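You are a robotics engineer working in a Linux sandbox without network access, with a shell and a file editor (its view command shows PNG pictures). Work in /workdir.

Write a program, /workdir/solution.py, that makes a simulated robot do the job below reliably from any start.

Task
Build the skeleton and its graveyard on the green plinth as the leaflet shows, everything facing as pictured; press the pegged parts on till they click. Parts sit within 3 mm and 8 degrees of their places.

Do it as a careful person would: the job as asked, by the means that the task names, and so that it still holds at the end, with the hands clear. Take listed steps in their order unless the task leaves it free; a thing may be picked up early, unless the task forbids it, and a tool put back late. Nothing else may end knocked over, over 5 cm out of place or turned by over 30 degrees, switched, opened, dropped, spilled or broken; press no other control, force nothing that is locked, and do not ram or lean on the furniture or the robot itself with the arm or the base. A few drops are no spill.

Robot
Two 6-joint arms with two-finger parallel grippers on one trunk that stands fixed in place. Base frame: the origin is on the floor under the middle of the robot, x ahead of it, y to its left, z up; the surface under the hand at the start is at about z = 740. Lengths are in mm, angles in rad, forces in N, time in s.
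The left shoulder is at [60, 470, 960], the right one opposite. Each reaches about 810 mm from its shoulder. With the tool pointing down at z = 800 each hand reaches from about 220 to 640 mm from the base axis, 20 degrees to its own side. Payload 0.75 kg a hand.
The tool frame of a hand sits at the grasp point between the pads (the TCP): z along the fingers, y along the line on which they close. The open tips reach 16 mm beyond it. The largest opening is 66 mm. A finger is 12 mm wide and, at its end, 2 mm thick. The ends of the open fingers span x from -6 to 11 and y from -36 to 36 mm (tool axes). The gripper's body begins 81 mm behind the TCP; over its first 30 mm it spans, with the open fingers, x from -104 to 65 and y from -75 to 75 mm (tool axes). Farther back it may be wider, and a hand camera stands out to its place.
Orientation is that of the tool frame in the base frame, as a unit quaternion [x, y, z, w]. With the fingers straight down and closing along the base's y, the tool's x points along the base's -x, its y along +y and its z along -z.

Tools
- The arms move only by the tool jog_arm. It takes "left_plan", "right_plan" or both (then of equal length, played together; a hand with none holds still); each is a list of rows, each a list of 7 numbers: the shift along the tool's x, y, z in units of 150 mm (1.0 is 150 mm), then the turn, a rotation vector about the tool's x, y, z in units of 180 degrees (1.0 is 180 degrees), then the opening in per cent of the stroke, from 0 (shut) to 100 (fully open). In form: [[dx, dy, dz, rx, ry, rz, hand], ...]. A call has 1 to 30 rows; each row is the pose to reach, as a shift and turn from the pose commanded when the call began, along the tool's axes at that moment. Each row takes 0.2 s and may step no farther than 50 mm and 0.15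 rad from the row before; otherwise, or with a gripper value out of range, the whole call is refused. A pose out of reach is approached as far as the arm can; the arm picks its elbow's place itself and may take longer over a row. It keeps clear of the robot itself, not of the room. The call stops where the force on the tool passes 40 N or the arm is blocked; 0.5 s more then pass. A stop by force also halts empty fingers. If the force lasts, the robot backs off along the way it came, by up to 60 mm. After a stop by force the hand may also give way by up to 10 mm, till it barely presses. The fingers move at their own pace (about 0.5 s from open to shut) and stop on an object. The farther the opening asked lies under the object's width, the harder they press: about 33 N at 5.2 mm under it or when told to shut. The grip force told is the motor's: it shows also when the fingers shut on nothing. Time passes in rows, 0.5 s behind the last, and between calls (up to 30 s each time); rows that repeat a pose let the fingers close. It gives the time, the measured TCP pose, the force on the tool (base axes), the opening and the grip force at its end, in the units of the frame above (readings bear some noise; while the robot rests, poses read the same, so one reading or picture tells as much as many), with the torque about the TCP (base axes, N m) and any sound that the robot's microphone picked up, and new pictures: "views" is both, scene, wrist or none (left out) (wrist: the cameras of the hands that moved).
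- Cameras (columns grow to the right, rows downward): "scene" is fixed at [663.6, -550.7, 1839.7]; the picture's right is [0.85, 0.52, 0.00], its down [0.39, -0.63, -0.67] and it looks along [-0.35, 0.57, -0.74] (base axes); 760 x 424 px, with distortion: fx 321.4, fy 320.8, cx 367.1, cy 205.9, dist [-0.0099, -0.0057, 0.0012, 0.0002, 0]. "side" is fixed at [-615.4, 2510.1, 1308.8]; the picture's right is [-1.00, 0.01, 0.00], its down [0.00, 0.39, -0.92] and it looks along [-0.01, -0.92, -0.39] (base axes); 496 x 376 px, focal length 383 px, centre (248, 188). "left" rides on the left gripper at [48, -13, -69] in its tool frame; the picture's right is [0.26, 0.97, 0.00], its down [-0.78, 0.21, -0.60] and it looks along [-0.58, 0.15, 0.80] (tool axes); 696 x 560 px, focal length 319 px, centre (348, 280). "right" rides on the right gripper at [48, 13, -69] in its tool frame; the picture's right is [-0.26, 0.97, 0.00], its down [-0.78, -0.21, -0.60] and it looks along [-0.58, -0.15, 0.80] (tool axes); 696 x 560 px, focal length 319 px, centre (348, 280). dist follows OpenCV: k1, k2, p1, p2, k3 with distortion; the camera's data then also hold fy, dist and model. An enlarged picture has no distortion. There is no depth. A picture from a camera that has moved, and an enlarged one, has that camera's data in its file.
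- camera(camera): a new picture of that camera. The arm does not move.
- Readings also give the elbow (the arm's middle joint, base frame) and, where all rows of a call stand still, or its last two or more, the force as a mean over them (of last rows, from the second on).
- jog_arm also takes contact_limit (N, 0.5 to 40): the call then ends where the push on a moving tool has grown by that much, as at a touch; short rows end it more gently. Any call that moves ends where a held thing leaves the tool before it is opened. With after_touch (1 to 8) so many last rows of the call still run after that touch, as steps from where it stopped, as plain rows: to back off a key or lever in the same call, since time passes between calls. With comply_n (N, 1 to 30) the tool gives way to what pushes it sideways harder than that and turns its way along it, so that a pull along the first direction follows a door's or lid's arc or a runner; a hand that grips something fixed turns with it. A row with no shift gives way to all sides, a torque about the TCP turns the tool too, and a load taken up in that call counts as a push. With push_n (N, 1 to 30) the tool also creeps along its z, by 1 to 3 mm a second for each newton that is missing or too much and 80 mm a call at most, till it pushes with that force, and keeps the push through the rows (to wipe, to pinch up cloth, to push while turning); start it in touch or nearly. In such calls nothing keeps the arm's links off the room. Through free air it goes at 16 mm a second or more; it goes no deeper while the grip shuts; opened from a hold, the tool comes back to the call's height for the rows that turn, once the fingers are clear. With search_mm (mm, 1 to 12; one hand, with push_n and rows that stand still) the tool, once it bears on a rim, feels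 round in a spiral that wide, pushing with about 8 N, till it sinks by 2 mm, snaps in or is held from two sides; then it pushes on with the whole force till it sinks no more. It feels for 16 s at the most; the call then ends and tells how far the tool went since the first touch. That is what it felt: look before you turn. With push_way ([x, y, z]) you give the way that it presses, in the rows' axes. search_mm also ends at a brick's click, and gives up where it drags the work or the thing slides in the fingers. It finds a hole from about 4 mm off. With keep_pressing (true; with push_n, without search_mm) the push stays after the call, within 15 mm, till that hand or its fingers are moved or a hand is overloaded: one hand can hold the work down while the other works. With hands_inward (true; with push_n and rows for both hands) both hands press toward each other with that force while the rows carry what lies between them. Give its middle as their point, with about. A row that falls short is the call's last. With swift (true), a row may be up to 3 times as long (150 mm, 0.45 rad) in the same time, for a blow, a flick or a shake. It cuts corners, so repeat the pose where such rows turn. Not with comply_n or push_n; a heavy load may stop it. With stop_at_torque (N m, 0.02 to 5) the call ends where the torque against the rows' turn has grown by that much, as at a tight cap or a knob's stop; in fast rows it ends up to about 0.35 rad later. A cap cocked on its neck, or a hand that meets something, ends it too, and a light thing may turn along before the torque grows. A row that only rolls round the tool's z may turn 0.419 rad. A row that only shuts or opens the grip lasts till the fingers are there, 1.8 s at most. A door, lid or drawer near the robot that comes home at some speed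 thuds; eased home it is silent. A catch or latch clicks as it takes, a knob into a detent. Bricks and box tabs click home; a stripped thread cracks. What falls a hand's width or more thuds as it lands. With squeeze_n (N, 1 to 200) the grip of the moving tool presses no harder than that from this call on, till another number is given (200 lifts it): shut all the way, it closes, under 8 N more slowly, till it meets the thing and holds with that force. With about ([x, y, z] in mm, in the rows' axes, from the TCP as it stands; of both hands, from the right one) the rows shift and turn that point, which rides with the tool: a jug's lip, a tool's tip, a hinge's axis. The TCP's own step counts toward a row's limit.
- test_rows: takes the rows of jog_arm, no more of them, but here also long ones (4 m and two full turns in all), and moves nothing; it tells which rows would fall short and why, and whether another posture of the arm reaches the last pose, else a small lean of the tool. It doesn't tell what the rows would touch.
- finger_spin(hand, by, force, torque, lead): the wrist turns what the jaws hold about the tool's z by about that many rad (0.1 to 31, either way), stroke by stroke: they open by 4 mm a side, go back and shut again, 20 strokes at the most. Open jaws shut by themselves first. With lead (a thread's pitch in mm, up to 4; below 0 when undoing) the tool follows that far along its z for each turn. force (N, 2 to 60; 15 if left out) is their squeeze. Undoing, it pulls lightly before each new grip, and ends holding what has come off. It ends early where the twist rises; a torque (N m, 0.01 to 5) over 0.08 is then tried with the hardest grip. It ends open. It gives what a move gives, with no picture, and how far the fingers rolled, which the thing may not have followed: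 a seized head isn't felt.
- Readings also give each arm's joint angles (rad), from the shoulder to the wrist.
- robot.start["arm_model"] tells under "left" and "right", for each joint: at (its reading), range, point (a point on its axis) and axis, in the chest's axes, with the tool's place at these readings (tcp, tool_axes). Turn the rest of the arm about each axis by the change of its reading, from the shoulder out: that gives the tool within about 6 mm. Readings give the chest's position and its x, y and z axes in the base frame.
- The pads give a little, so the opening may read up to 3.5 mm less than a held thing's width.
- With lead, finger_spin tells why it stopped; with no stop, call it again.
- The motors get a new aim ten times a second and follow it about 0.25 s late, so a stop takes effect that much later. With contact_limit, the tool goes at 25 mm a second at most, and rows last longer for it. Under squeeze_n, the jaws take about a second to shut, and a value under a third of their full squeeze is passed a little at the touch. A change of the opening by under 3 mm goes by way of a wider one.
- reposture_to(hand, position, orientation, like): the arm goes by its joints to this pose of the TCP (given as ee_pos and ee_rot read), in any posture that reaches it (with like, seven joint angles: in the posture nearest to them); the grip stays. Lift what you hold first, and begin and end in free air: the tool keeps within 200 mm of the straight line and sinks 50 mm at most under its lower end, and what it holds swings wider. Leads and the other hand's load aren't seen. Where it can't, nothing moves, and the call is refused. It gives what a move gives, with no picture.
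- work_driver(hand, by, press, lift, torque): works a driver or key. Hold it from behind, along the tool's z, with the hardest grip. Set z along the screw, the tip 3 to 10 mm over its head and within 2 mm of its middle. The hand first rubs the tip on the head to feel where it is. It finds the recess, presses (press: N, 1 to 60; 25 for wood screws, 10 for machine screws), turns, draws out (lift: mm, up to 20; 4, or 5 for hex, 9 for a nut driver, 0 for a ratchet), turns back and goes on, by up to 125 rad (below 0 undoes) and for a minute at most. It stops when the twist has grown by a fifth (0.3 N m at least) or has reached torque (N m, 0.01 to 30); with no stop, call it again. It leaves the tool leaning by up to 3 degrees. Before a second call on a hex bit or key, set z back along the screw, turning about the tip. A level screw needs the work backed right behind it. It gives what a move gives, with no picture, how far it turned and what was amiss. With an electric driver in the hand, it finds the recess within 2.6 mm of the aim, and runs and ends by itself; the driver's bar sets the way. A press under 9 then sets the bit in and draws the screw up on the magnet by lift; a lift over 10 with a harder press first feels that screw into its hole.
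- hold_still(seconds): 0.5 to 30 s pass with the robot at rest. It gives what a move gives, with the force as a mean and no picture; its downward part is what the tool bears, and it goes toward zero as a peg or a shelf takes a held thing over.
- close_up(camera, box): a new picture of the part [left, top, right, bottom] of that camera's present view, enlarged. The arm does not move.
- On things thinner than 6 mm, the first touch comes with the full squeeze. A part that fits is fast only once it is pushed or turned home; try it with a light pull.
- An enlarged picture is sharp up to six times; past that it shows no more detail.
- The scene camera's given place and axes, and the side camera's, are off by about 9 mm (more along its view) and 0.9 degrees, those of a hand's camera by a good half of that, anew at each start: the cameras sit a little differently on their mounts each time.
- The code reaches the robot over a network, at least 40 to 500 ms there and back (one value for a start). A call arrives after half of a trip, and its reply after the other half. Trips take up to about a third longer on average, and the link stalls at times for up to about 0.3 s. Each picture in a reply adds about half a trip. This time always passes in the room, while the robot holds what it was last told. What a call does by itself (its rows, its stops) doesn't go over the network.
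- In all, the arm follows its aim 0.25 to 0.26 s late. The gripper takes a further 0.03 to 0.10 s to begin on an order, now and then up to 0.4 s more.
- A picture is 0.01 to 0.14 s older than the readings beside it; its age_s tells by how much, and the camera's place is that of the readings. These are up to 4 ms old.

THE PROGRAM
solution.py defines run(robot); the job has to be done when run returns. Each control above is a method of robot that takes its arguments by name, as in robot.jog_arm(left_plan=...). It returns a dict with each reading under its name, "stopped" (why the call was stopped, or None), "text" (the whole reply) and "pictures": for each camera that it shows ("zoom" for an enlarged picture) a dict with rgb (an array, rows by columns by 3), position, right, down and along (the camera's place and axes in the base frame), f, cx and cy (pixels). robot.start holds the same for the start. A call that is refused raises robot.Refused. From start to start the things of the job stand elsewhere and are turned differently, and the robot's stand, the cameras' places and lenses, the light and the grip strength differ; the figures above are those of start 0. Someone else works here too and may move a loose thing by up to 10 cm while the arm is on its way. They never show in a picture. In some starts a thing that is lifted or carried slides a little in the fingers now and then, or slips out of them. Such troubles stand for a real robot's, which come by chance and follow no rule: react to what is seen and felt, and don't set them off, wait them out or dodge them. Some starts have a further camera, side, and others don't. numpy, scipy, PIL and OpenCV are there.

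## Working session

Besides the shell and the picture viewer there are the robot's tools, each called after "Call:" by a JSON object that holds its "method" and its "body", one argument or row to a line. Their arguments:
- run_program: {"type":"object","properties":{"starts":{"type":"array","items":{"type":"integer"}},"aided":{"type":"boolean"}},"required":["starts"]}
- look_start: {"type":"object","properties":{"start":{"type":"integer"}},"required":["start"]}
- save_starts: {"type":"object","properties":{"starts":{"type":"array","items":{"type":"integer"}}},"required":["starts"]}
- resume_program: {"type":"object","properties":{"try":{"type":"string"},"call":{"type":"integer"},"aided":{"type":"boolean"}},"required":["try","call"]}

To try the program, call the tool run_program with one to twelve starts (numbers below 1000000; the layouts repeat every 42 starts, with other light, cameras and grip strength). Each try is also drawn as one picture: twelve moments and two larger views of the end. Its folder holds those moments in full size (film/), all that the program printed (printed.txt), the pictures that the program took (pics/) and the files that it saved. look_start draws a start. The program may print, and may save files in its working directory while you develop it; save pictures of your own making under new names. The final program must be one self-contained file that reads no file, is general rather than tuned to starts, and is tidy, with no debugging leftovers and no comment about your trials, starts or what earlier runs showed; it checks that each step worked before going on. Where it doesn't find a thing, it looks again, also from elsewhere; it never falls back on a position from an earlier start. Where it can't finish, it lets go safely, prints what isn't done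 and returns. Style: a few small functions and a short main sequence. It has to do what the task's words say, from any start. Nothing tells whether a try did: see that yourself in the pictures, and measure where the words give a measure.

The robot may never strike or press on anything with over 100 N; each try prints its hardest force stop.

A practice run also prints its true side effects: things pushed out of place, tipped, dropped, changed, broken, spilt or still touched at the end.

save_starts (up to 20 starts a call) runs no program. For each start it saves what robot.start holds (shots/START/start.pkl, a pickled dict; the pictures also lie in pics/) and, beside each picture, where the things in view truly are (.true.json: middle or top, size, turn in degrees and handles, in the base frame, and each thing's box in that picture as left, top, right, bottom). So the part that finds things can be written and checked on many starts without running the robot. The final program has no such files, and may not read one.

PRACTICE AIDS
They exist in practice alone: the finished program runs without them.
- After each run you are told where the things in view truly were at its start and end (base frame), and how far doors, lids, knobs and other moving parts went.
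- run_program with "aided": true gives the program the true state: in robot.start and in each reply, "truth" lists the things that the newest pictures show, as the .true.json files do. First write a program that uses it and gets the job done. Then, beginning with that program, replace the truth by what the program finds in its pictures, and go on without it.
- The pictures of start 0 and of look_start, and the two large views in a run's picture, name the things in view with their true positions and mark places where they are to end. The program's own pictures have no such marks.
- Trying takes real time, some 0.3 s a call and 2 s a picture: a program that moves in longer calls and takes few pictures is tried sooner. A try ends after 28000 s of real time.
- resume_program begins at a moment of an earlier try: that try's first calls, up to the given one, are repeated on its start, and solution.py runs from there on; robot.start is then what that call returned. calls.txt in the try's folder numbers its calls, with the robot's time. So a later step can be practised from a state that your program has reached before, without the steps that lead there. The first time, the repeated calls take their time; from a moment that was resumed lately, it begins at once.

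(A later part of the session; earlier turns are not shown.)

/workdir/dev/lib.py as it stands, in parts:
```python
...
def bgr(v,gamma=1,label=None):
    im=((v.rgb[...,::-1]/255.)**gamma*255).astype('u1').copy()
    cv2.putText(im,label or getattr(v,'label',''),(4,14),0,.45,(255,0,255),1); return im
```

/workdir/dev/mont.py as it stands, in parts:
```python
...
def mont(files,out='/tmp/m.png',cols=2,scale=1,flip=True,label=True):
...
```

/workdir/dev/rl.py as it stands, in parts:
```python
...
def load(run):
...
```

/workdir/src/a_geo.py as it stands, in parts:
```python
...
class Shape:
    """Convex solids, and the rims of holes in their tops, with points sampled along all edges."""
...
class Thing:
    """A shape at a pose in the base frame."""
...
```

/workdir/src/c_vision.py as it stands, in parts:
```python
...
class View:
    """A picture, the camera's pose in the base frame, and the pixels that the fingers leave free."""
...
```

```bash
cd /workdir/dev; cat fitm.py f3.py gather.py rl.py fits.py lib.py show.py mont.py t20.py
```

```text
from show import *
import re
def parse(src):
    """numbers written ~12.5 are free; ~a=12.5 names one and ~a reuses it"""
    names={}; vals=[]
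    def sub(m):
        nm,val=m.group(1),m.group(2)
        if val is None: return f'p[{names[nm]}]'
        vals.append(float(val))
        if nm: names[nm]=len(vals)-1
        return f'p[{len(vals)-1}]'
    code=re.sub(r'~(?:([a-z]\w*)=?)?(-?\d+\.?\d*)?',sub,src); return code,np.array(vals)
def build(code,p):
    m=eval('('+code+')',{**globals(),'p':p}); return m if isinstance(m,tuple) else (m,[])
def bundle(src,views,Ts,reaches=(8,6,4,3,3,2),sig=(2.5,2.5,2.5,.015,.015,.015),psig=1.,step=1.,others=None):
    code,p=parse(src); p0=p.copy(); Ts=list(Ts); T0=list(Ts); sig=np.array(sig,float)
    verts=lambda m:np.concatenate([*m[0],*m[1]])
    for it,reach in enumerate(reaches):
        m=build(code,p); sh=Shape(*m,step=step); V0=verts(m)
        dV=np.stack([(verts(build(code,p+1e-5*e))-V0)/1e-5 for e in np.eye(len(p))],-1)
        A=np.eye(len(p))/psig**2; b=(p0-p)/psig**2; sc=[]
        for k,v in enumerate(views):
            oth=others[k] if others else ()
            if it==0:
                f=search(v,sh,[Ts[k]],5,sig,oth,axes=v.camera[:3,:2].T,keep=2,blur=5)[0]; Ts[k]=T0[k]=f.T
            f=refine(v,sh,Ts[k],sig,oth,(reach,),T0[k]); Ts[k]=T=f.T; sc.append(f.score)
            if f.information is None: continue
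            o=f.dev; i=o['i']; n=o['n']; S=inv(v.camera)@T; Pc=apply(S,sh.points[i]); e=((o['tgt']-v.project(Pc))*n).sum(1)
            g=v.f/Pc[:,2:]*np.c_[n,-(n*Pc[:,:2]).sum(1)/Pc[:,2]]@S[:3,:3]
            Jp=np.c_[g,np.cross(sh.points[i],g)]
            Jq=np.einsum('ni,nik->nk',g,dV[sh.idx[i,0]]*(1-sh.t[i,:,None])+dV[sh.idx[i,1]]*sh.t[i,:,None])
            s_=max(.8,reach*.5); W=o['w']/(1+(e/s_)**2)**2/s_**2*.2; Wp=np.diag(1/sig**2)
            Hpp=Jp.T@(Jp*W[:,None])+Wp; Hpq=Jp.T@(Jq*W[:,None]); K=np.linalg.solve(Hpp,Hpq)
            A+=Jq.T@(Jq*W[:,None])-Hpq.T@K; b+=Jq.T@(W*e)-K.T@(Jp.T@(W*e)-Wp@twist(inv(T0[k])@T))
        p=p+np.linalg.solve(A,b)
    k=iter(p); out=re.sub(r'~([a-z]\w*=)?(-?\d+\.?\d*)',lambda m:'~'+(m.group(1) or '')+'%.1f'%next(k),src)
    return out,Shape(*build(code,p),step=step),Ts,sc
def fitpart(name,src,origin,use=None,show=(0,1,2,3),gamma=1,files=('parts0.pkl',),k=5.5,**kw):
    raw=getviews(name,files); raw=[v for i,v in enumerate(raw) if use is None or i in use]
    half=max(raw[0].size)*.62+6; size=int(2*half*k)
    views=[canon(v,v.T,[0,0,v.size[2]/2],half,size) for v in raw]
    for v in views: v.free[:4]=v.free[-4:]=v.free[:,:4]=v.free[:,-4:]=0
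    out,sh,Ts,sc=bundle(src,views,[v.T@origin for v in raw],**kw)
    print(name,np.array(sc),'\n',out,'\n offset',np.mean([twist(inv(v.T)@T) for v,T in zip(raw,Ts)],0),'bbox',sh.corners.min(0),sh.corners.max(0))
    return [draw(cv2.resize(bgr(views[i],gamma),(380,380),interpolation=cv2.INTER_CUBIC),views[i],sh,Ts[i],k=380/size) for i in show]
from fitm import *
ims=[]
ims+=fitpart('pelvis',"[block(~20,~18.6,0,~h=17,r=3),peg(~8,~h,24),*mirrored(ball((~18.7,0,~16.7),(~7.8,~4.9,~10.2)),np.r_[ball((~17,0,~8.5),~3.5),ball((~8,0,~5),(4,~8,4.8))])]",flat(0,0,0),use=(0,1,3,4,5,6,7),show=(0,2,5,6))
ims+=fitpart('ribcage',"[drum(~r=9,~r,0,~h=44),peg(~8,~h,51),*mirrored(box(~15,~15,~28,~t=42,(~x=34,0))),*[rod((0,s*~11.5,~41),(u*~24,0,~39.5),~3) for s in (1,-1) for u in (1,-1)],*[rod((0,s*~13.5,~13),(0,s*~13,~39),~2.8) for s in (1,-1)],disc((~19,~14.5),~13,~e=2.3),disc((~23,~16),~20,~e),disc((~23.5,~16),~27,~e),disc((~21,~14.5),~34,~e)],mirrored(rim(~6.2,~10.2,~t,(~x,0)))",flat(0,0,0),show=(0,1,2,5))
ims+=fitpart('grinning skull',"[drum(~r=9.5,~r,0,25),ball((0,~0.5,~41),(~19.3,~24,~19.5)),np.r_[drum(~p=4.5,~p,59,~64.7,n=12),ring(~3.2,66,n=12)],*mirrored(rod((~13.5,~-19.5,~36),(~2,~-22.5,~35),~2.6),rod((~15,~-19,~23.5),(~17.5,~-4,~24),~2.6),rod((~14,~-6,~20),(~13,~-8,~5),~2.3),rod((~13,~-8,~4),(~3,~-22,~3),~2.8)),ball((0,~-17,~13),(~10.5,~10,~11))]",flat(0,2,0),show=(0,3,4,6))
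ims+=fitpart('raven',"[drum(~r=8,~r,0,~7),ball((~-1,0,~17),(~13,~7,~7),~45),ball((~-6.5,0,~29.3),~5.6),rod((~-12,0,~29),(~-18.5,0,~28.7),~1.9,0.4),rod((~6,0,~12),(~15.5,0,~9),~3.5,~1.7)]",flat(0,0,0),show=(0,1,4,6),gamma=.6)
mont(ims,cols=4,flip=False)
ims=fitpart('grinning pumpkin',"[*spun(ball((~8,0,~11.5),(~8.8,~8.3,~11.6)),8),drum(~2.4,~1.9,22,29),*mirrored(plate([(~3,~12),(0.1,~18.5)],8,(~6,~-13.3))),plate([(~9,~8),(~5,~3.5)],8,(0,~-13.3))]",flat(0,0,0),show=(0,1,3,7))
mont(ims,cols=4,flip=False,out='/tmp/m1.png')
from fits import *
P={}
for run in sys.argv[1:]:
    V=[v for v in measures(run) if any(n['what']=='fit' for n in v.notes)]
    for a,b in zip(V[::2],V[1::2]):
        Fa,Fb=([n for n in v.notes if n['what']=='fit'] for v in (a,b))
        if len(Fa)<2 or len(Fb)<2: continue
        for v,F in ((a,Fa),(b,Fb)):
            for n,m in (F,F[::-1]):
                sh=SHAPES[n['name']]; oth=[Thing(SHAPES[m['name']],m['T'])]
                if v is b: oth.append(hand(Fb[1]['T']@inv(Fa[1]['T'])@a.tool,a.width+3))
                f=refine(v,sh,n['T'],(2,2,2,.02,.02,.02),oth,(3,))
                if f.score>.33 and f.length>250:
                    w=canon(v,n['T'],sh.middle,sh.radius+5,int(2*(sh.radius+5)*(5.5 if sh.radius<80 else 3)))
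                    P.setdefault(n['name'],[]).append(dict(rgb=w.rgb,f=w.f,cx=w.centre[0]+.5,cy=w.centre[1]+.5,camera=w.camera,free=w.free,T=n['T'],others=[(o.shape.solids,o.T) for o in oth],label=w.label,score=f.score,held=n['j']%2,watcher=v is b,run=run))
pickle.dump(P,open('parts1.pkl','wb'))
for k,v in P.items(): print(k,[f"{i}:{d['label']} {d['score']:.2f}" for i,d in enumerate(v) if d['watcher']][:14],len(v))
import pickle,cv2,glob
class Pic(dict):
    def __getitem__(s,k):
        v=dict.__getitem__(s,k)
        if k=='rgb' and v.ndim<3: return cv2.imdecode(v,1)
        return v
def load(run):
    d=run if '/' in str(run) else sorted(glob.glob(f'/workdir/runs/{int(run):03d}_*'))[0]
    L=[]
    with open(d+'/log.pkl','rb') as f:
        while True:
            try: n,kw,r=pickle.load(f)
            except (EOFError,pickle.UnpicklingError): break
            if 'pictures' in r: r['pictures']={c:Pic(p) for c,p in r['pictures'].items()}
            L.append((n,kw,r))
    return L
from lib import *
def measures(run):
    """list of dict(view, fits) for the pictures that were fitted"""
    Lg=load(run); cal=Calibration()
    base=Lg[0][2]
    if 'left' not in base['pictures']: base['pictures']={s:[r['pictures'][s] for n,kw,r in Lg if n=='camera' and kw['camera']==s][0] for s in('left','right')}
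    arms={s:Arm(Dummy(base),s,cal) for s in('left','right')}
    out=[]
    for n,kw,r in Lg:
        if n=='note':
            if kw['what']=='cal': cal.x,cal.P=kw['x'],kw['P']
            if kw['what']=='state':
                for a,s in zip(arms.values(),kw['state'][2]): a.nominal=s[4]
            if out and kw['what']!='state': out[-1].notes.append(kw)
        elif 'left_ee_pos' in r:
            for a in arms.values(): a.read(r)
        if n in('camera','close_up') and kw['camera'] in arms:
            a=arms[kw['camera']]; v=a.view(r['pictures'].get('zoom') or r['pictures'][kw['camera']]); v.notes=[]; v.side=a.side; v.tool=a.tool; v.width=a.width; out.append(v)
    return out
def shown(v,lines=True,k=.66,gamma=.7):
    im=cv2.resize(bgr(v,gamma,' '),None,fx=k,fy=k,interpolation=cv2.INTER_AREA)
    F=[n for n in v.notes if n['what']=='fit']
    if lines:
        for n,c in zip(F,((0,255,255),(255,0,255))): draw(im,v,SHAPES[n['name']],n['T'],c,k,others=[Thing(SHAPES[m['name']],m['T']) for m in F if m is not n])
    return im
if __name__=='__main__':
    V=[v for v in measures(sys.argv[1]) if any(n['what']=='fit' for n in v.notes)]
    print([(i,[n['name'] for n in v.notes if n['what']=='fit'][1]) for i,v in enumerate(V) if i%2==0 and (i==0 or V[i-2].notes[1]['name']!=v.notes[1]['name'])],len(V))
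    mont([shown(V[int(a.strip('r'))],'r' not in a) for a in sys.argv[2:]],cols=3,flip=False)
import sys,pickle,json,glob,os
sys.path.insert(0,'/workdir/dev')
from rl import load
from mont import mont
for _f in sorted(glob.glob('/workdir/src/[a-x]_*.py')): exec(compile(open(_f).read(),_f,'exec'))
np.set_printoptions(precision=2,suppress=True,linewidth=220)
def log(*a): print(*[round(float(x), 2) if isinstance(x, (float, np.floating)) else x for x in a])
def draw(im,view,shape,T,col=(255,0,255),k=1,org=(0,0),others=()):
    i=outline(view,shape,T,others)[0]; d=shape.tangents[i]*shape.lengths[i,None]*.3
    for a,b in zip(view.pixel(apply(T,shape.points[i]-d))-org,view.pixel(apply(T,shape.points[i]+d))-org):
        if np.abs(np.r_[a,b]).max()<5000: cv2.line(im,tuple(np.int32(((a+.5)*k-.5)*16)),tuple(np.int32(((b+.5)*k-.5)*16)),col,1,cv2.LINE_AA,4)
    return im
def crop(view,shape,T,size=340,pad=1.25,lines=True,others=(),col=(255,0,255)):
    p=view.pixel(apply(T,shape.corners)); c=(p.min(0)+p.max(0))/2; h=max(np.ptp(p,axis=0).max()*pad/2,10); org=c-h; k=size/2/h
    im=cv2.warpAffine(view.rgb[...,::-1],np.array([[k,0,(.5-org[0])*k-.5],[0,k,(.5-org[1])*k-.5]]),(size,size),flags=cv2.INTER_CUBIC)
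    return draw(im,view,shape,T,col,k,org,others) if lines else im
class Dummy:
    def __init__(s,start): s.start=start
def replay(run):
    """Arms with the final calibration of a logged run, and its pictures as (note, side, view)."""
    Lg=load(run); cal=Calibration(); arms={s:Arm(Dummy(Lg[0][2]),s,cal) for s in('left','right')}
    for n,kw,r in Lg:
        if n=='note' and kw['what']=='cal': cal.x,cal.P=kw['x'],kw['P']
    out=[]; note=None
    for n,kw,r in Lg:
        if n=='note': note=kw
        elif 'left_ee_pos' in r:
            for a in arms.values(): a.read(r)
        if n in('camera','close_up') and kw['camera'] in arms:
            a=arms[kw['camera']]; v=a.view(r['pictures'].get('zoom') or r['pictures'][kw['camera']]); v.note=note; v.side=a.side; v.tool=a.tool; v.width=a.width; out.append(v); note=None
    return Lg,cal,arms,out
def ortho(views,z=TABLE,k=1.2,xr=(140,680),yr=(-640,640)):
    xs=np.arange(xr[1],xr[0],-1/k); ys=np.arange(yr[1],yr[0],-1/k)
    P=np.stack(np.broadcast_arrays(xs[:,None],ys[None],z),-1); best=np.zeros(P.shape[:2]); im=np.zeros(P.shape,np.uint8)
    for v in views:
        px=v.pixel(P); d=v.camera[:3,3]-P; q=(d[...,2]/norm(d,axis=2))*v.at(v.free,px)
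        c=cv2.remap(v.rgb[...,::-1],px.astype('f'),None,cv2.INTER_LINEAR); m=q>best; im[m]=c[m]; best[m]=q[m]
    return im
def canon(v,T,centre,half,size=400,grid_=True):
    """Re-projects the picture to look straight at the part, part's z upward (or its y, from above)."""
    c=apply(T,centre); eye=v.camera[:3,3]; z=unit(c-eye); up=T[:3,2] if abs(z@T[:3,2])<.97 else T[:3,1]
    x=unit(np.cross(z,up)); y=np.cross(z,x); C=pose(eye); C[:3,:3]=np.c_[x,y,z]; f=size/2/half*norm(c-eye)
    K=lambda f,c:np.array([[f,0,c[0]],[0,f,c[1]],[0,0,1]])
    H=K(f,(size/2-.5,)*2)@C[:3,:3].T@v.camera[:3,:3]@inv(K(v.f,v.centre))
    w=View(dict(rgb=cv2.warpPerspective(v.rgb,H,(size,size),flags=cv2.INTER_CUBIC),f=f,cx=size/2,cy=size/2),C)
    w.free=cv2.warpPerspective(v.free,H,(size,size),flags=cv2.INTER_NEAREST)
    d=-z@T[:3,:3]; w.label='az%.0f el%.0f'%(np.degrees(np.arctan2(d[1],d[0])),np.degrees(np.arcsin(d[2])))
    return w
def bgr(v,gamma=1,label=None):
    im=((v.rgb[...,::-1]/255.)**gamma*255).astype('u1').copy()
    cv2.putText(im,label or getattr(v,'label',''),(4,14),0,.45,(255,0,255),1); return im
from lib import *
def getviews(name,files=('parts0.pkl',)):
    out=[]
    for f in files:
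        for d in pickle.load(open(f,'rb')).get(name,[]):
            v=View(d,d['camera']); v.free=d['free']; v.T=d['T']; v.size=d['size']; out.append(v)
    return out
if __name__=='__main__':
    ims=[]
    for name in sys.argv[2:]:
        for v in getviews(name): ims.append(bgr(canon(v,v.T,[0,0,v.size[2]/2],max(v.size)*.66,380),float(sys.argv[1])))
    mont(ims,cols=4,flip=False)
import sys,cv2,numpy as np,os
def mont(files,out='/tmp/m.png',cols=2,scale=1,flip=True,label=True):
    ims=[]
    for f in files:
        im=cv2.imread(f) if isinstance(f,str) else f
        if flip: im=im[::-1,::-1].copy()
        if scale!=1: im=cv2.resize(im,None,fx=scale,fy=scale,interpolation=cv2.INTER_AREA if scale<1 else cv2.INTER_CUBIC)
        if label and isinstance(f,str): cv2.putText(im,os.path.basename(f)[:-4],(4,16),0,0.5,(255,0,255),1)
        ims.append(im)
    h=max(i.shape[0] for i in ims); w=max(i.shape[1] for i in ims)
    rows=(len(ims)+cols-1)//cols
    M=np.zeros((rows*h,cols*w,3),np.uint8)
    for k,i in enumerate(ims): M[k//cols*h:k//cols*h+i.shape[0],k%cols*w:k%cols*w+i.shape[1]]=i
    cv2.imwrite(out,M)
if __name__=='__main__':
    mont(sys.argv[4:],cols=int(sys.argv[1]),scale=float(sys.argv[2]),flip=sys.argv[3]=='1')
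from show import *
ims=[]
for name in sys.argv[1:]:
    for v in getviews(name): ims.append(bgr(canon(v,v.T,[0,0,v.size[2]/2],max(v.size)*.62,345),1.1))
mont(ims,cols=4,flip=False)
```

```bash
cd /workdir; ls runs/027_start0 runs/028_start0; ls start0/pics shots/0 shots/0/pics; cat runs/027_start0/out.txt | cut -c1-190 | head -120
```

```text
runs/027_start0:
calls.txt
film
film.png
log.pkl
out.txt
pics
printed.txt
solution.py

runs/028_start0:
calls.txt
film
film.png
log.pkl
out.txt
pics
printed.txt
solution.py
shots/0:
pics
start.pkl

shots/0/pics:
000_left.json
000_left.png
000_left.true.json
000_right.json
000_right.png
000_right.true.json
000_scene.json
000_scene.png
000_scene.true.json
000_side.json
000_side.png
000_side.true.json

start0/pics:
000_left.json
000_left.png
000_right.json
000_right.png
000_scene.json
000_scene.png
000_side.json
000_side.png
CHECKPOINT raven 580
RAVEN
  plan raven right cost 2.5 tilt 10 w 15 goal [350.9  45.2  -1.6] [ 1.  -1.   1.9 -0.1  0.8 -0.3] [ 1.  -0.5  0.8  0.1  1.2  2.6]
  locate raven 0.56 [ 0.6  1.9  0.8  0.   0.2 -0.1]
  locate raven 0.55 [-0.2  0.1  0.3 -0.5 -0.   0.1]
  width 13.6 15 [-0.2  0.   0.7]
   refused left hand would fall short: row 29, 30 (row 29: the arm would meet the robot's body; short by 16.0 mm and 0.0 rad; no clear posture reaches the last pose from here)
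   refused left hand would fall short: row 29, 30 (row 29: the arm would meet the robot's body; short by 16.0 mm and 0.0 rad; no clear posture reaches the last pose from here)
   refused left hand would fall short: row 29, 30 (row 29: the arm would meet the robot's body; short by 16.0 mm and 0.0 rad; no clear posture reaches the last pose from here)
  watch 0.15 270 [ 0.9  0.2 -0.3] [-1.7 -0.7  1.4  1.1  1.5 -2.8]
  measure [-3.9 -0.1 14.7 -0.2 -1.3  0.9] dH [ 1.6  0.1 -0.  -0.1 -0.5 -0.1] dB [ 5.5 -2.  -0.3] 0.69 0.62 0.69 0.56
    aimed 7 [-0.5  0.6  8.5] 0.27
  measure [ 1.6  0.1  6.8  0.4 -0.4 -0.5] dH [-1.1 -0.3  0.8 -0.  -0.5  0.5] dB [-0.8  0.1  0.7] 0.82 0.58 0.67 0.60
    aimed 7 [-0.4  0.2  7.2] 0.8
    dip 0 [-0.2  0.2  2.5]
  measure [-0.   0.   2.1  0.9 -0.3 -1.1] dH [-0.2 -0.1  0.1  0.  -0.2 -0. ] dB [ 0.1 -0.2  0.3] 0.75 0.56 0.72 0.56
      | heard: snap
  measure [ 0.  -0.4  0.3  0.9  0.  -1.4] dH [ 0.2  0.  -0.  -0.1 -0.3  0.1] dB [-0.7  1.   0.4] 0.67 0.61 0.77 0.60
CHECKPOINT pelvis 637
PELVIS
   refused left hand would fall short: row 12, 13, 14, 15, 16, 17, 18, 19, 20, 21, 22, 23, 24 (row 12: the arm would meet the other arm; short by 12.0 mm and 0.035 rad; no clear posture reac
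   refused left hand would fall short: row 14, 15, 16, 17, 18, 19, 20, 21, 22, 23, 24 (row 14: the arm would meet the other arm; short by 25.0 mm and 0.07 rad; no clear posture reaches the l
   refused left hand would fall short: row 14, 15, 16, 17, 18, 19, 20, 21, 22, 23, 24 (row 14: the arm would meet the other arm; short by 25.0 mm and 0.07 rad; no clear posture reaches the l
   refused left hand would fall short: row 12, 13, 14, 15, 16, 17, 18, 19, 20, 21, 22, 23, 24 (row 12: the arm would meet the other arm; short by 12.0 mm and 0.035 rad; no clear posture reac
   refused left hand would fall short: row 13, 14, 15, 16, 17, 18, 19, 20, 21, 22, 23, 24 (row 13: the arm would meet the other arm; short by 38.0 mm and 0.105 rad; no clear posture reaches 
   refused left hand would fall short: row 13, 14, 15, 16, 17, 18, 19, 20, 21, 22, 23, 24 (row 13: the arm would meet the other arm; short by 38.0 mm and 0.105 rad; no clear posture reaches 
   refused left hand would fall short: row 13, 14, 15, 16, 17, 18, 19, 20, 21, 22, 23 (row 13: the arm would meet the other arm; short by 11.0 mm and 0.035 rad; no clear posture reaches the 
   refused left hand would fall short: row 13, 14, 15, 16, 17, 18, 19, 20, 21, 22, 23 (row 13: the arm would meet the other arm; short by 11.0 mm and 0.035 rad; no clear posture reaches the 
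   refused left hand would fall short: row 14, 15, 16, 17, 18, 19, 20, 21, 22, 23, 24 (row 14: the arm would meet the other arm; short by 31.0 mm and 0.087 rad; no clear posture reaches the 
   refused left hand would fall short: row 14, 15, 16, 17, 18, 19, 20, 21, 22, 23, 24 (row 14: the arm would meet the other arm; short by 31.0 mm and 0.087 rad; no clear posture reaches the 
   refused left hand would fall short: row 13, 14, 15, 16, 17, 18, 19, 20, 21, 22, 23, 24 (row 13: the arm would meet the other arm; short by 31.0 mm and 0.0 rad; no clear posture reaches th
   refused left hand would fall short: row 16, 17, 18, 19, 20, 21, 22, 23, 24, 25, 26, 27, 28, 29, 30 (row 16: the arm would meet the other arm; short by 5.0 mm and 0.035 rad; no clear postu
   refused left hand would fall short: row 16, 17, 18, 19, 20, 21, 22, 23, 24, 25, 26, 27, 28, 29, 30 (row 16: the arm would meet the other arm; short by 5.0 mm and 0.035 rad; no clear postu
   refused left hand would fall short: row 13, 14, 15, 16, 17, 18, 19, 20, 21, 22, 23, 24 (row 13: the arm would meet the other arm; short by 31.0 mm and 0.0 rad; no clear posture reaches th
   refused left hand would fall short: row 12, 13, 14, 15, 16, 17, 18, 19, 20, 21, 22, 23 (row 12: the arm would meet the other arm; short by 9.0 mm and 0.035 rad; no clear posture reaches t
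   refused left hand would fall short: row 12, 13, 14, 15, 16, 17, 18, 19, 20, 21, 22, 23 (row 12: the arm would meet the other arm; short by 9.0 mm and 0.035 rad; no clear posture reaches t
   refused left hand would fall short: row 14, 15, 16, 17, 18, 19, 20, 21, 22, 23 (row 14: the arm would meet the other arm; short by 42.0 mm and 0.122 rad; no clear posture reaches the last
   refused left hand would fall short: row 14, 15, 16, 17, 18, 19, 20, 21, 22, 23 (row 14: the arm would meet the other arm; short by 42.0 mm and 0.122 rad; no clear posture reaches the last
   refused left hand would fall short: row 12, 13, 14, 15, 16, 17, 18, 19, 20, 21, 22, 23, 24 (row 12: the arm would meet the other arm; short by 23.0 mm and 0.07 rad; no clear posture reach
   refused left hand would fall short: row 12, 13, 14, 15, 16, 17, 18, 19, 20, 21, 22, 23, 24 (row 12: the arm would meet the other arm; short by 23.0 mm and 0.07 rad; no clear posture reach
   refused left hand would fall short: row 13, 14, 15, 16, 17, 18, 19, 20, 21, 22, 23, 24 (row 13: the arm would meet the other arm; short by 38.0 mm and 0.0 rad; no clear posture reaches th
   refused left hand would fall short: row 17, 18, 19, 20, 21, 22, 23, 24, 25, 26, 27, 28, 29, 30 (row 17: the arm would meet the other arm; short by 19.0 mm and 0.105 rad; no clear posture 
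   refused left hand would fall short: row 16, 17, 18, 19, 20, 21, 22, 23, 24, 25, 26, 27, 28, 29, 30 (row 16: the arm would meet the other arm; short by 9.0 mm and 0.052 rad; no clear postu
   refused left hand would fall short: row 17, 18, 19, 20, 21, 22, 23, 24, 25, 26, 27, 28, 29, 30 (row 17: the arm would meet the other arm; short by 19.0 mm and 0.105 rad; no clear posture 
   refused left hand would fall short: row 13, 14, 15, 16, 17, 18, 19, 20, 21, 22, 23, 24 (row 13: the arm would meet the other arm; short by 38.0 mm and 0.0 rad; no clear posture reaches th
   refused left hand would fall short: row 22, 23, 24, 25, 26 (row 22: the arm would meet the other arm; short by 9.0 mm and 0.0 rad; no clear posture reaches the last pose from here; it doe
   refused left hand would fall short: row 16, 17, 18, 19, 20, 21, 22, 23, 24, 25, 26 (row 16: the arm would meet the other arm; short by 17.0 mm and 0.017 rad; no clear posture reaches the 
   refused left hand would fall short: row 16, 17, 18, 19, 20, 21, 22, 23, 24, 25, 26 (row 16: the arm would meet the other arm; short by 17.0 mm and 0.017 rad; no clear posture reaches the 
   refused left hand would fall short: row 22, 23, 24, 25, 26 (row 22: the arm would meet the other arm; short by 13.0 mm and 0.0 rad; no clear posture reaches the last pose from here; it do
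   refused left hand would fall short: row 16, 17, 18, 19, 20, 21, 22, 23, 24, 25, 26 (row 16: the arm would meet the other arm; short by 17.0 mm and 0.017 rad; no clear posture reaches the 
   refused left hand would fall short: row 16, 17, 18, 19, 20, 21, 22, 23, 24, 25, 26 (row 16: the arm would meet the other arm; short by 17.0 mm and 0.017 rad; no clear posture reaches the 
   refused left hand would fall short: row 16, 17, 18, 19, 20, 21, 22, 23, 24, 25, 26, 27 (row 16: the arm would meet the other arm; short by 6.0 mm and 0.017 rad; no clear posture reaches t
   refused left hand would fall short: row 16, 17, 18, 19, 20, 21, 22, 23, 24, 25, 26 (row 16: the arm would meet the other arm; short by 9.0 mm and 0.017 rad; no clear posture reaches the l
```

View /workdir/start0/pics/000_scene.png

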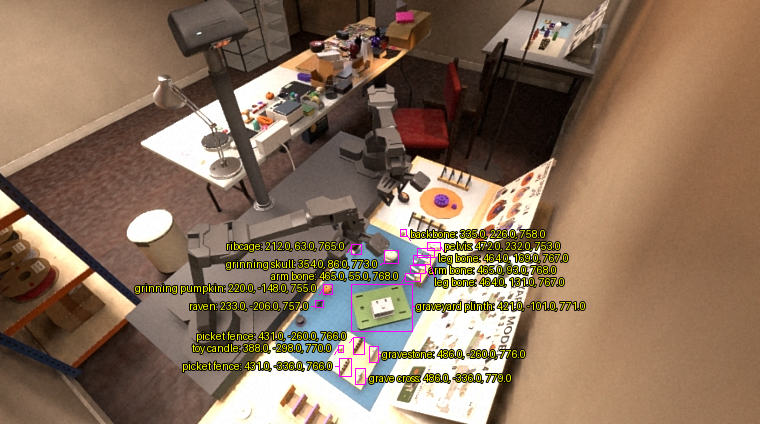

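```bash
cd /workdir; grep -v refused runs/028_start0/out.txt | cut -c1-170 | head -110
```

```text
CHECKPOINT pelvis 639
PELVIS
  plan pelvis left cost 0.25 tilt 0 w 18 goal [334.9 -20.8  -1.6] [-0.5 -0.7  1.4 -0.   0.9  2.6] [-1.1 -0.4  0.7 -0.   1.3  0.5]
  locate pelvis 0.58 [-5.6  1.5  0.1 -0.6  0.4 -0.6]
  locate pelvis 0.57 [ 0.3 -0.3 -0.1 -0.1  0.2 -0.1]
  width 17.9 18 [ 0.4  0.  -0.1]
  watch 0.11 270 [ 0.   1.  -0.3] [ 0.2 -0.8  1.9  1.5  1.3 -1. ]
  measure [-4.3  1.4 18.4  0.4  0.7  0.3] dH [-1.7  1.  -0.7 -0.9 -0.1  0.9] dB [ 2.3 -1.3  0. ] 0.80 0.59 0.82 0.60
    aimed 4 [ 1.2  0.2 12. ] 0.45
  measure [ 0.7  0.  11.5  0.4  0.1  0. ] dH [ 0.6 -0.4  0.6 -0.1  0.2  0.1] dB [-0.2 -0.2 -0.1] 0.81 0.62 0.83 0.58
    aimed 3 [0.2 0.2 9.8] 0.41
    dip 0 [-0.2 -0.1  5.6]
  measure [-0.5 -0.2  5.6  0.3  0.3  0.2] dH [-0.   0.1 -0.2 -0.   0.1 -0.2] dB [0.3 0.2 0.1] 0.81 0.62 0.82 0.59
      | heard: snap
    press 2 [-1.3 -0.2 -0.4  0.3  0.5  0.2] [-3.6  5.6  1.6] 17.7
  measure [-0.3  0.  -0.7  0.4  0.2  0.2] dH [ 0.1  0.2  0.4 -0.1 -0.3 -0.1] dB [-1.  -0.1 -0.1] 0.80 0.64 0.82 0.61
CHECKPOINT leg 688
LEG
  plan leg left cost 3.42 tilt 0 w 8 goal [313.9  -5.8   3.1] [-0.6 -0.6  1.1 -0.   1.1  2.5] [-1.1 -0.6  0.9 -0.   1.2  2.1]
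  locate leg 0.49 [-4.8  2.   2.1  0.   0.2 -0.8]
  locate leg 0.55 [-2.4 -0.6  2.4 -0.2 -0.2  0.3]
  width 6.9 8 [ 0.6  0.  -0.6]
  watch 0.18 270 [ 0.   1.  -0.3] [ 0.3 -0.9  1.9  1.4  1.2 -1.5]
  measure [ 1.2 -2.1 16.9 -0.8 -0.1  1.3] dH [-0.4  1.3  0.7  0.5 -0.2 -0.4] dB [ 1.8 -1.1  2.1] 0.69 0.69 0.60 0.55
    aimed 3 [-0.4  1.5 12. ] 0.49
  measure [ 1.   0.7  9.9 -0.2 -0.1  0.8] dH [-1.2 -0.6  1.7  0.5 -0.2 -0.1] dB [0.  0.1 0.4] 0.75 0.66 0.83 0.53
    aimed 2 [-0.8  0.9 10. ] 0.56
    dip 0 [ 0.2 -1.   4.8]
  measure [ 0.1 -0.4  5.3 -0.5 -0.4  0.5] dH [-0.   0.2  0.5 -0.  -0.3  0.4] dB [-0.5 -0.2 -1. ] 0.71 0.69 0.85 0.55
    press 2 [-0.4 -0.3 -0.  -0.6 -0.5  0.5] [-1.7  0.6  4.1] 6.9
    press 4 [-0.5 -0.8 -0.2 -0.8 -0.4  0.4] [ 0.8 -1.2  8. ] 6.9
    press 6 [-0.7 -0.8 -0.1 -0.9 -0.2  0.2] [ 0.9 -1.3 10.2] 6.9
    press 8 [-0.7 -0.8 -0.2 -1.  -0.2  0.1] [-2.6  2.2 12.1] 6.9
    press 11 [-0.6 -0.8 -0.2 -1.1  0.  -0.1] [ 0.7 -2.1 15. ] 6.9
    press 14 [-0.8 -0.9 -0.2 -1.3  0.5 -0.3] [ 2.2 -7.6 16.7] 6.9
    press 17 [-0.9 -1.3 -0.4 -1.8  0.9 -0.6] [-3.1  2.3 18.2] 6.9
    press 20 [-1.3 -1.5 -0.7 -2.1  1.6 -1.1] [-2.1  2.5 21.4] 6.9
    press 24 [-1.5 -1.5 -1.2 -2.4  2.2 -1.6] [ 1.9 -4.8 25.4] 6.9
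    press 28 [-1.4 -1.6 -2.4 -2.4  2.2 -1.6] [-2.1  1.2 26.2] 6.9
  measure [-2.1  0.3 -1.3 -2.   2.8 -1.4] dH [ 0.9  0.6  0.3 -0.1  1.  -0.5] dB [-1.1 -0.2 -1. ] 0.78 0.62 0.84 0.38!
CHECKPOINT leg 741
LEG
  plan leg left cost 3.42 tilt 0 w 8 goal [313.9 -35.8   3.1] [-0.7 -0.5  0.9 -0.   1.2  2.5] [-1.1 -0.5  0.7 -0.   1.3  2. ]
  locate leg 0.51 [-4.2  1.9  2.5  0.1  0.2 -0.8]
  locate leg 0.55 [-3.  -0.4  2.5 -0.2 -0.2  0.2]
  width 6.9 8 [-0.4  0.  -0.6]
  watch 0.18 270 [ 0.   1.  -0.3] [ 0.2 -0.8  2.   1.4  1.4 -1.1]
  measure [-1.6 -2.  17.5  0.2  0.  -0.1] dH [ 1.1  0.7  0.2 -0.4  0.6  0.8] dB [-0.3 -0.4  1.1] 0.56 0.33 0.77 0.26!
    aimed 0 [-0.6  0.6 10.2] 0.25
  measure [-1.9 -0.6 10.8 -0.1  0.6  0.3] dH [-0.2 -0.7 -0.2  0.2  0.2  0.1] dB [ 0.7 -1.6 -0.4] 0.73 0.47 0.70 0.29!
    aimed 6 [-0.   0.8 11.4] 1.05
    dip 0 [-0.  -0.2  4.7]
  measure [ 0.1 -0.2 -0.2  0.3 -0.4  0.9] dH [-2.4  0.4  3.  -0.5 -1.4 -1. ] dB [ 0.3 -2.8  2. ] 0.63 0.71 0.67 0.61
    press 2 [-0.5  1.1 -0.3  0.5 -0.3  0.9] [-1.3  4.4  3.7] 6.9
    press 4 [-0.6  1.2 -0.4  0.6 -0.2  0.9] [-1.9  3.1  7.8] 6.9
    press 6 [-0.8  1.2 -0.5  0.4  0.   0.8] [ 1.3 -2.2 12.2] 6.9
    press 8 [-0.8  1.  -0.6  0.3  0.1  0.7] [-2.   4.3 11.8] 6.9
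    press 11 [-1.   0.9 -0.8  0.2  0.5  0.4] [ 0.4 -1.9 15.3] 6.9
    press 14 [-1.2  0.9 -1.   0.2  0.7  0.2] [ 2.2 -3.4 19.2] 6.9
    press 17 [-1.5  0.4 -1.1 -0.1  1.4 -0. ] [-3.3  5.2 20. ] 6.9
    press 20 [-1.7  0.5 -1.3 -0.2  1.8 -0.5] [ 2.2 -5.6 23.5] 6.9
    press 24 [-1.8  0.1 -3.4 -0.2  2.1 -0.5] [ 4.3 -8.8 25.8] 6.9
    press 28 [-1.9  0.2 -4.6 -0.4  2.6 -0.8] [ 1.  -4.5 27.4] 6.9
  measure [ 0.   0.1  0.3  0.1 -0.1 -0.4] dH [-0.9  0.5 -3.  -0.5 -3.1 -0.3] dB [-0.3 -1.5 -2. ] 0.63 0.76 0.78 0.62
CHECKPOINT backbone 800
BACKBONE
  plan backbone left cost 0.0 tilt 0 w 20 goal [334.9 -20.8  -1.6] [-0.7 -0.9  1.8 -0.   0.7  1.6] [-1.1 -0.5  0.7 -0.   1.4  0.5]
  locate backbone 0.54 [-4.4  2.9 -0.9 -0.1  0.6 -0.6]
  locate backbone 0.49 [-0.7 -0.2 -0.4 -0.   0.6 -0.1]
  width 17.9 20 [ 0.6  0.  -0.2]
  watch 0.1 270 [ 0.   1.  -0.3] [ 0.2 -0.8  1.9  1.4  1.4 -1. ]
  measure [-3.3  4.1 17.1 -0.2  0.6  0.8] dH [-0.7  1.3 -0.9 -0.4  0.  -0. ] dB [ 1.1 -5.7 -0.5] 0.64 0.57 0.61 0.34
    aimed 1 [-0.1  0.3  6.4] 0.34
  measure [-0.6 -0.2  6.  -0.3 -0.6  0.7] dH [ 0.8 -0.7  0.3  0.3  0.  -0.3] dB [-0.5 -0.3  0.2] 0.59 0.58 0.70 0.34
    aimed 5 [0.3 0.5 5.6] 0.76
    dip 0 [-1.  -0.2  4.9]
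    dip 2 [-1.  -0.2  4.5]
  measure [-0.5  0.1  4.4 -0.4 -0.6  0.9] dH [-0.5  0.3 -0.2 -0.   0.1 -0.1] dB [-0.1  0.   0.3] 0.65 0.60 0.68 0.36
      | heard: snap
    press 2 [-0.1  0.3 -0.6 -0.1 -0.4  0.8] [ 1.8 -5.3  4.3] 17.9
  measure [-0.3 -0.2 -0.4 -0.4 -0.2  0.8] dH [ 0.   0.   0.1  0.1 -0.   0.1] dB [-2.   0.1 -0.3] 0.66 0.54 0.68 0.38
CHECKPOINT ribcage 852
RIBCAGE
  plan ribcage left cost 0.0 tilt 0 w 33 goal [334.9 -20.8   1.6] [-0.9 -0.9  1.7  0.   0.7 -0.9] [-1.1 -0.5  0.7  0.   1.4 -2.6]
  locate ribcage 0.67 [ 0.4  1.5 -1.2  0.1  0.  -0.2]
  locate ribcage 0.66 [ 0.3  0.1 -0.2 -0.1 -0.2  0. ]
  width 30.8 33 [-0.2  0.   0. ]
  watch 0.2 270 [ 1.   0.  -0.3] [ 1.8 -1.   1.7 -1.2  1.3  2.8]
  measure [-8.9  2.4 14.6 -0.1 -0.4 -0.2] dH [ 1.4 -0.3 -0.8  0.2  0.   0.2] dB [-8.6  0.7  3.2] 0.45 0.60 0.47 0.26!
    aimed 1 [-0.6  0.  10.2] 0.4
  measure [-2.   0.8  9.2  0.3 -0.3  0.1] dH [-0.2  0.5  0.5 -0.1 -0.3  0.1] dB [-1.7  0.2  0.5] 0.44 0.61 0.44 0.22!
    aimed 1 [-0.5 -0.5  8.4] 0.38
    dip 0 [ 0.1 -0.   7.1]
    dip 2 [2.  0.7 4.5]
  measure [ 5.1  0.5 11.1  0.9 -0.5 -0.1] dH [ 0.  -0.2 -1.2  0.1 -0.2 -0.2] dB [ 2.5  0.3 -5.4] 0.42 0.61 0.42 0.31
    aimed 4 [-0.5 -0.8  8.9] 0.54
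  measure [ 2.5 -1.4  8.7  0.5  1.3 -0.9] dH [-1.   0.1  1.5 -0.1 -0.6  0.2] dB [ 1.1 -0.5 -1.4] 0.39 0.59 0.44 0.34
    aimed 2 [-0.1  0.2  9. ] 0.59
    dip 0 [0.6 0.5 8.9]
    dip 2 [0.6 0.5 8.8]
    dip 3 [0.5 0.5 8.8]
  measure [-4.   0.5  7.7  0.4  2.2 -1.2] dH [ 0.6  0.1  0.1 -0.1  0.8 -0.1] dB [-3.4 -0.3  1. ] 0.48 0.60 0.47 0.41!
    aimed 1 [-1.  -0.2 10.6] 0.47
  measure [-2.   0.2 10.1 -0.2  0.5 -0.1] dH [-0.  -0.   0.2  0.   0.1 -0. ] dB [-1.   0.5  0.3] 0.37 0.60 0.47 0.32!
    aimed 4 [ 0.1 -0.7 10.8] 0.76
    dip 0 [ 1.1 -0.1  7.1]
    dip 2 [ 0.7 -0.4  7.1]
    dip 3 [ 0.7 -0.5  7.1]
  measure [ 2.  -1.   8.4  0.5  0.  -0.3] dH [-0.3  0.1  0.1  0.2 -0.6  0.1] dB [ 0.1 -0.2 -1.6] 0.33 0.60 0.44 0.30
    aimed 1 [-0.  -0.1  8.9] 0.36
```

View /workdir/runs/028_start0/film.png

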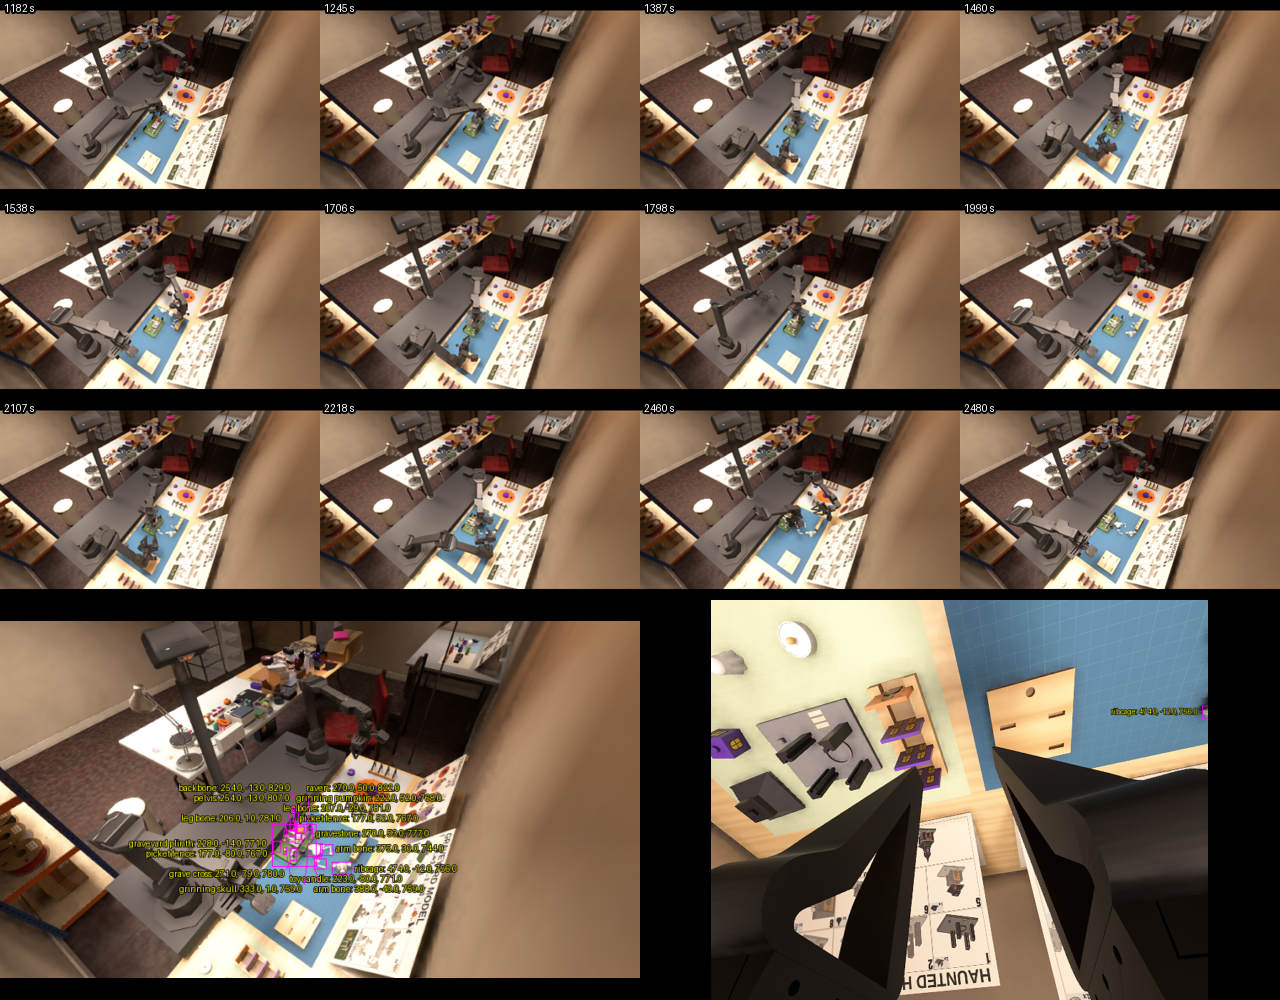

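```bash
cd /workdir/dev; cat > v1.py <<'E'
from show import *
P=pickle.load(open('parts1.pkl','rb'))
def v1(name,idx):
    out=[]
    for i in idx:
        d=P[name][i]; v=View(d,d['camera']); v.free=d['free']; v.T=d['T']; v.label=f"{i} {d['label']} {'H' if d['held'] else ''}{'W' if d['watcher'] else ''}"; v.others=[Thing(Shape(s,step=50),T) for s,T in d['others']]; out.append(v)
    return out
if __name__=='__main__':
    if len(sys.argv)==1:
        for k,v in P.items(): print(k,[f"{i}:{d['run']}{'H' if d['held'] else ''}{'W' if d['watcher'] else ''}{d['score']:.2f}"[:] for i,d in enumerate(v)])
    else:
        ims=[]
        for a in sys.argv[1:]:
            n,idx=a.split(':')
            ims+=[cv2.resize(bgr(v,1),(345,345),interpolation=cv2.INTER_CUBIC) for v in v1(n,map(int,idx.split(',')))]
        mont(ims,cols=4,flip=False)
E
python v1.py | cut -c1-700; rm -f /tmp/m.png; python t20.py backbone 'toy candle'
```

```text
plinth ['0:180.75', '1:18W0.66', '2:180.75', '3:18W0.63', '4:180.78', '5:18W0.63', '6:180.79', '7:18W0.63', '8:180.82', '9:18W0.64', '10:180.77', '11:18W0.62', '12:180.78', '13:18W0.63', '14:180.78', '15:18W0.59', '16:180.78', '17:18W0.60', '18:180.81', '19:180.85', '20:18W0.67', '21:180.84', '22:18W0.67', '23:180.80', '24:18W0.67', '25:180.78', '26:18W0.66', '27:180.86', '28:18W0.65', '29:180.87', '30:18W0.64', '31:180.86', '32:18W0.60', '33:180.86', '34:18W0.60', '35:180.86', '36:18W0.62', '37:180.84', '38:18W0.63', '39:180.84', '40:18W0.62', '41:180.50', '42:21W0.38', '43:21W0.39', '44:21W0.43', '45:21W0.42', '46:21W0.44', '47:21W0.41', '48:21W0.46', '49:21W0.43', '50:21W0.38', '51:21W0.4
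fence ['0:18H0.62', '1:18HW0.51', '2:18H0.62', '3:18HW0.52', '4:18H0.62', '5:18HW0.55', '6:18H0.63', '7:18HW0.53', '8:18H0.63', '9:18HW0.52', '10:18H0.66', '11:18HW0.53', '12:18H0.62', '13:18HW0.52', '14:18H0.65', '15:18HW0.65', '16:18H0.66', '17:18HW0.65', '18:18H0.63', '19:18H0.65', '20:18H0.69', '21:18H0.68']
cross ['0:18H0.65', '1:18HW0.57', '2:18H0.66', '3:18HW0.54', '4:18H0.64', '5:18HW0.66', '6:18H0.64', '7:18HW0.67']
gravestone ['0:18H0.75', '1:18HW0.59', '2:18H0.76', '3:18HW0.49', '4:18H0.76', '5:18HW0.52', '6:18H0.77', '7:18HW0.66', '8:18H0.75', '9:18HW0.62', '10:18H0.80', '11:18HW0.80', '12:18H0.81', '13:18HW0.81', '14:270.69', '15:27W0.63', '16:270.88', '17:27W0.63', '18:270.80', '19:27W0.60', '20:27W0.61']
candle ['0:18H0.59', '1:18H0.56', '2:18H0.61', '3:18H0.58', '4:18H0.58', '5:18H0.55', '6:18H0.59', '7:18H0.62']
pumpkin ['0:21H0.64', '1:21HW0.57', '2:21H0.63', '3:21HW0.49', '4:21H0.66', '5:21HW0.44', '6:21H0.65', '7:21HW0.45', '8:21H0.67', '9:21HW0.46', '10:21H0.64', '11:21HW0.47', '12:21H0.64', '13:21HW0.47', '14:21H0.64', '15:21HW0.51', '16:21H0.64', '17:21HW0.53', '18:21H0.66']
raven ['0:27H0.61', '1:27HW0.60', '2:27H0.59', '3:27HW0.64', '4:27H0.57', '5:27HW0.58', '6:27H0.61', '7:27HW0.61']
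pelvis ['0:28H0.59', '1:28HW0.60', '2:28H0.61', '3:28HW0.59', '4:28H0.62', '5:28HW0.59', '6:28H0.63', '7:28HW0.61', '8:280.64', '9:28W0.60', '10:280.61', '11:28W0.67', '12:280.60', '13:28W0.64', '14:280.61', '15:28W0.69']
leg ['0:28H0.72', '1:28HW0.56', '2:28H0.71', '3:28HW0.54', '4:28HW0.55', '5:28HW0.38', '6:28HW0.62', '7:28HW0.62']
backbone ['0:28H0.57', '1:28HW0.34', '2:28H0.59', '3:28HW0.37', '4:28H0.60', '5:28HW0.38', '6:28H0.55', '7:28HW0.38', '8:28W0.44', '9:28W0.45', '10:28W0.41', '11:28W0.42', '12:28W0.47', '13:28W0.47', '14:28W0.45', '15:28W0.45', '16:28W0.47', '17:28W0.49', '18:28W0.46', '19:28W0.46', '20:28W0.41', '21:28W0.38']
ribcage ['0:28H0.59', '1:28H0.60', '2:28H0.60', '3:28H0.58', '4:28HW0.34', '5:28H0.59', '6:28HW0.42', '7:28H0.59', '8:28H0.59', '9:28H0.60', '10:28HW0.35', '11:28H0.60', '12:28H0.58', '13:28HW0.43', '14:28H0.57', '15:28H0.59', '16:28H0.57', '17:28H0.59', '18:29H0.59', '19:29HW0.59', '20:29H0.61', '21:29HW0.58', '22:29H0.61', '23:29HW0.59', '24:29H0.60', '25:29HW0.57']
arm ['0:28H0.41', '1:28HW0.44', '2:28H0.43', '3:28HW0.51', '4:28H0.44', '5:28HW0.52', '6:28HW0.47', '7:28HW0.35', '8:28HW0.36', '9:28HW0.40', '10:29H0.38', '11:29HW0.47', '12:29H0.41', '13:29HW0.48', '14:29H0.42', '15:29HW0.56', '16:29H0.38', '17:29HW0.57', '18:29HW0.36']
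skull ['0:28H0.39', '1:28HW0.33', '2:28H0.38', '3:28H0.39', '4:28H0.35']
hat ['0:28H0.68', '1:28HW0.57', '2:28H0.68', '3:28HW0.55', '4:28H0.69', '5:28HW0.57']
```

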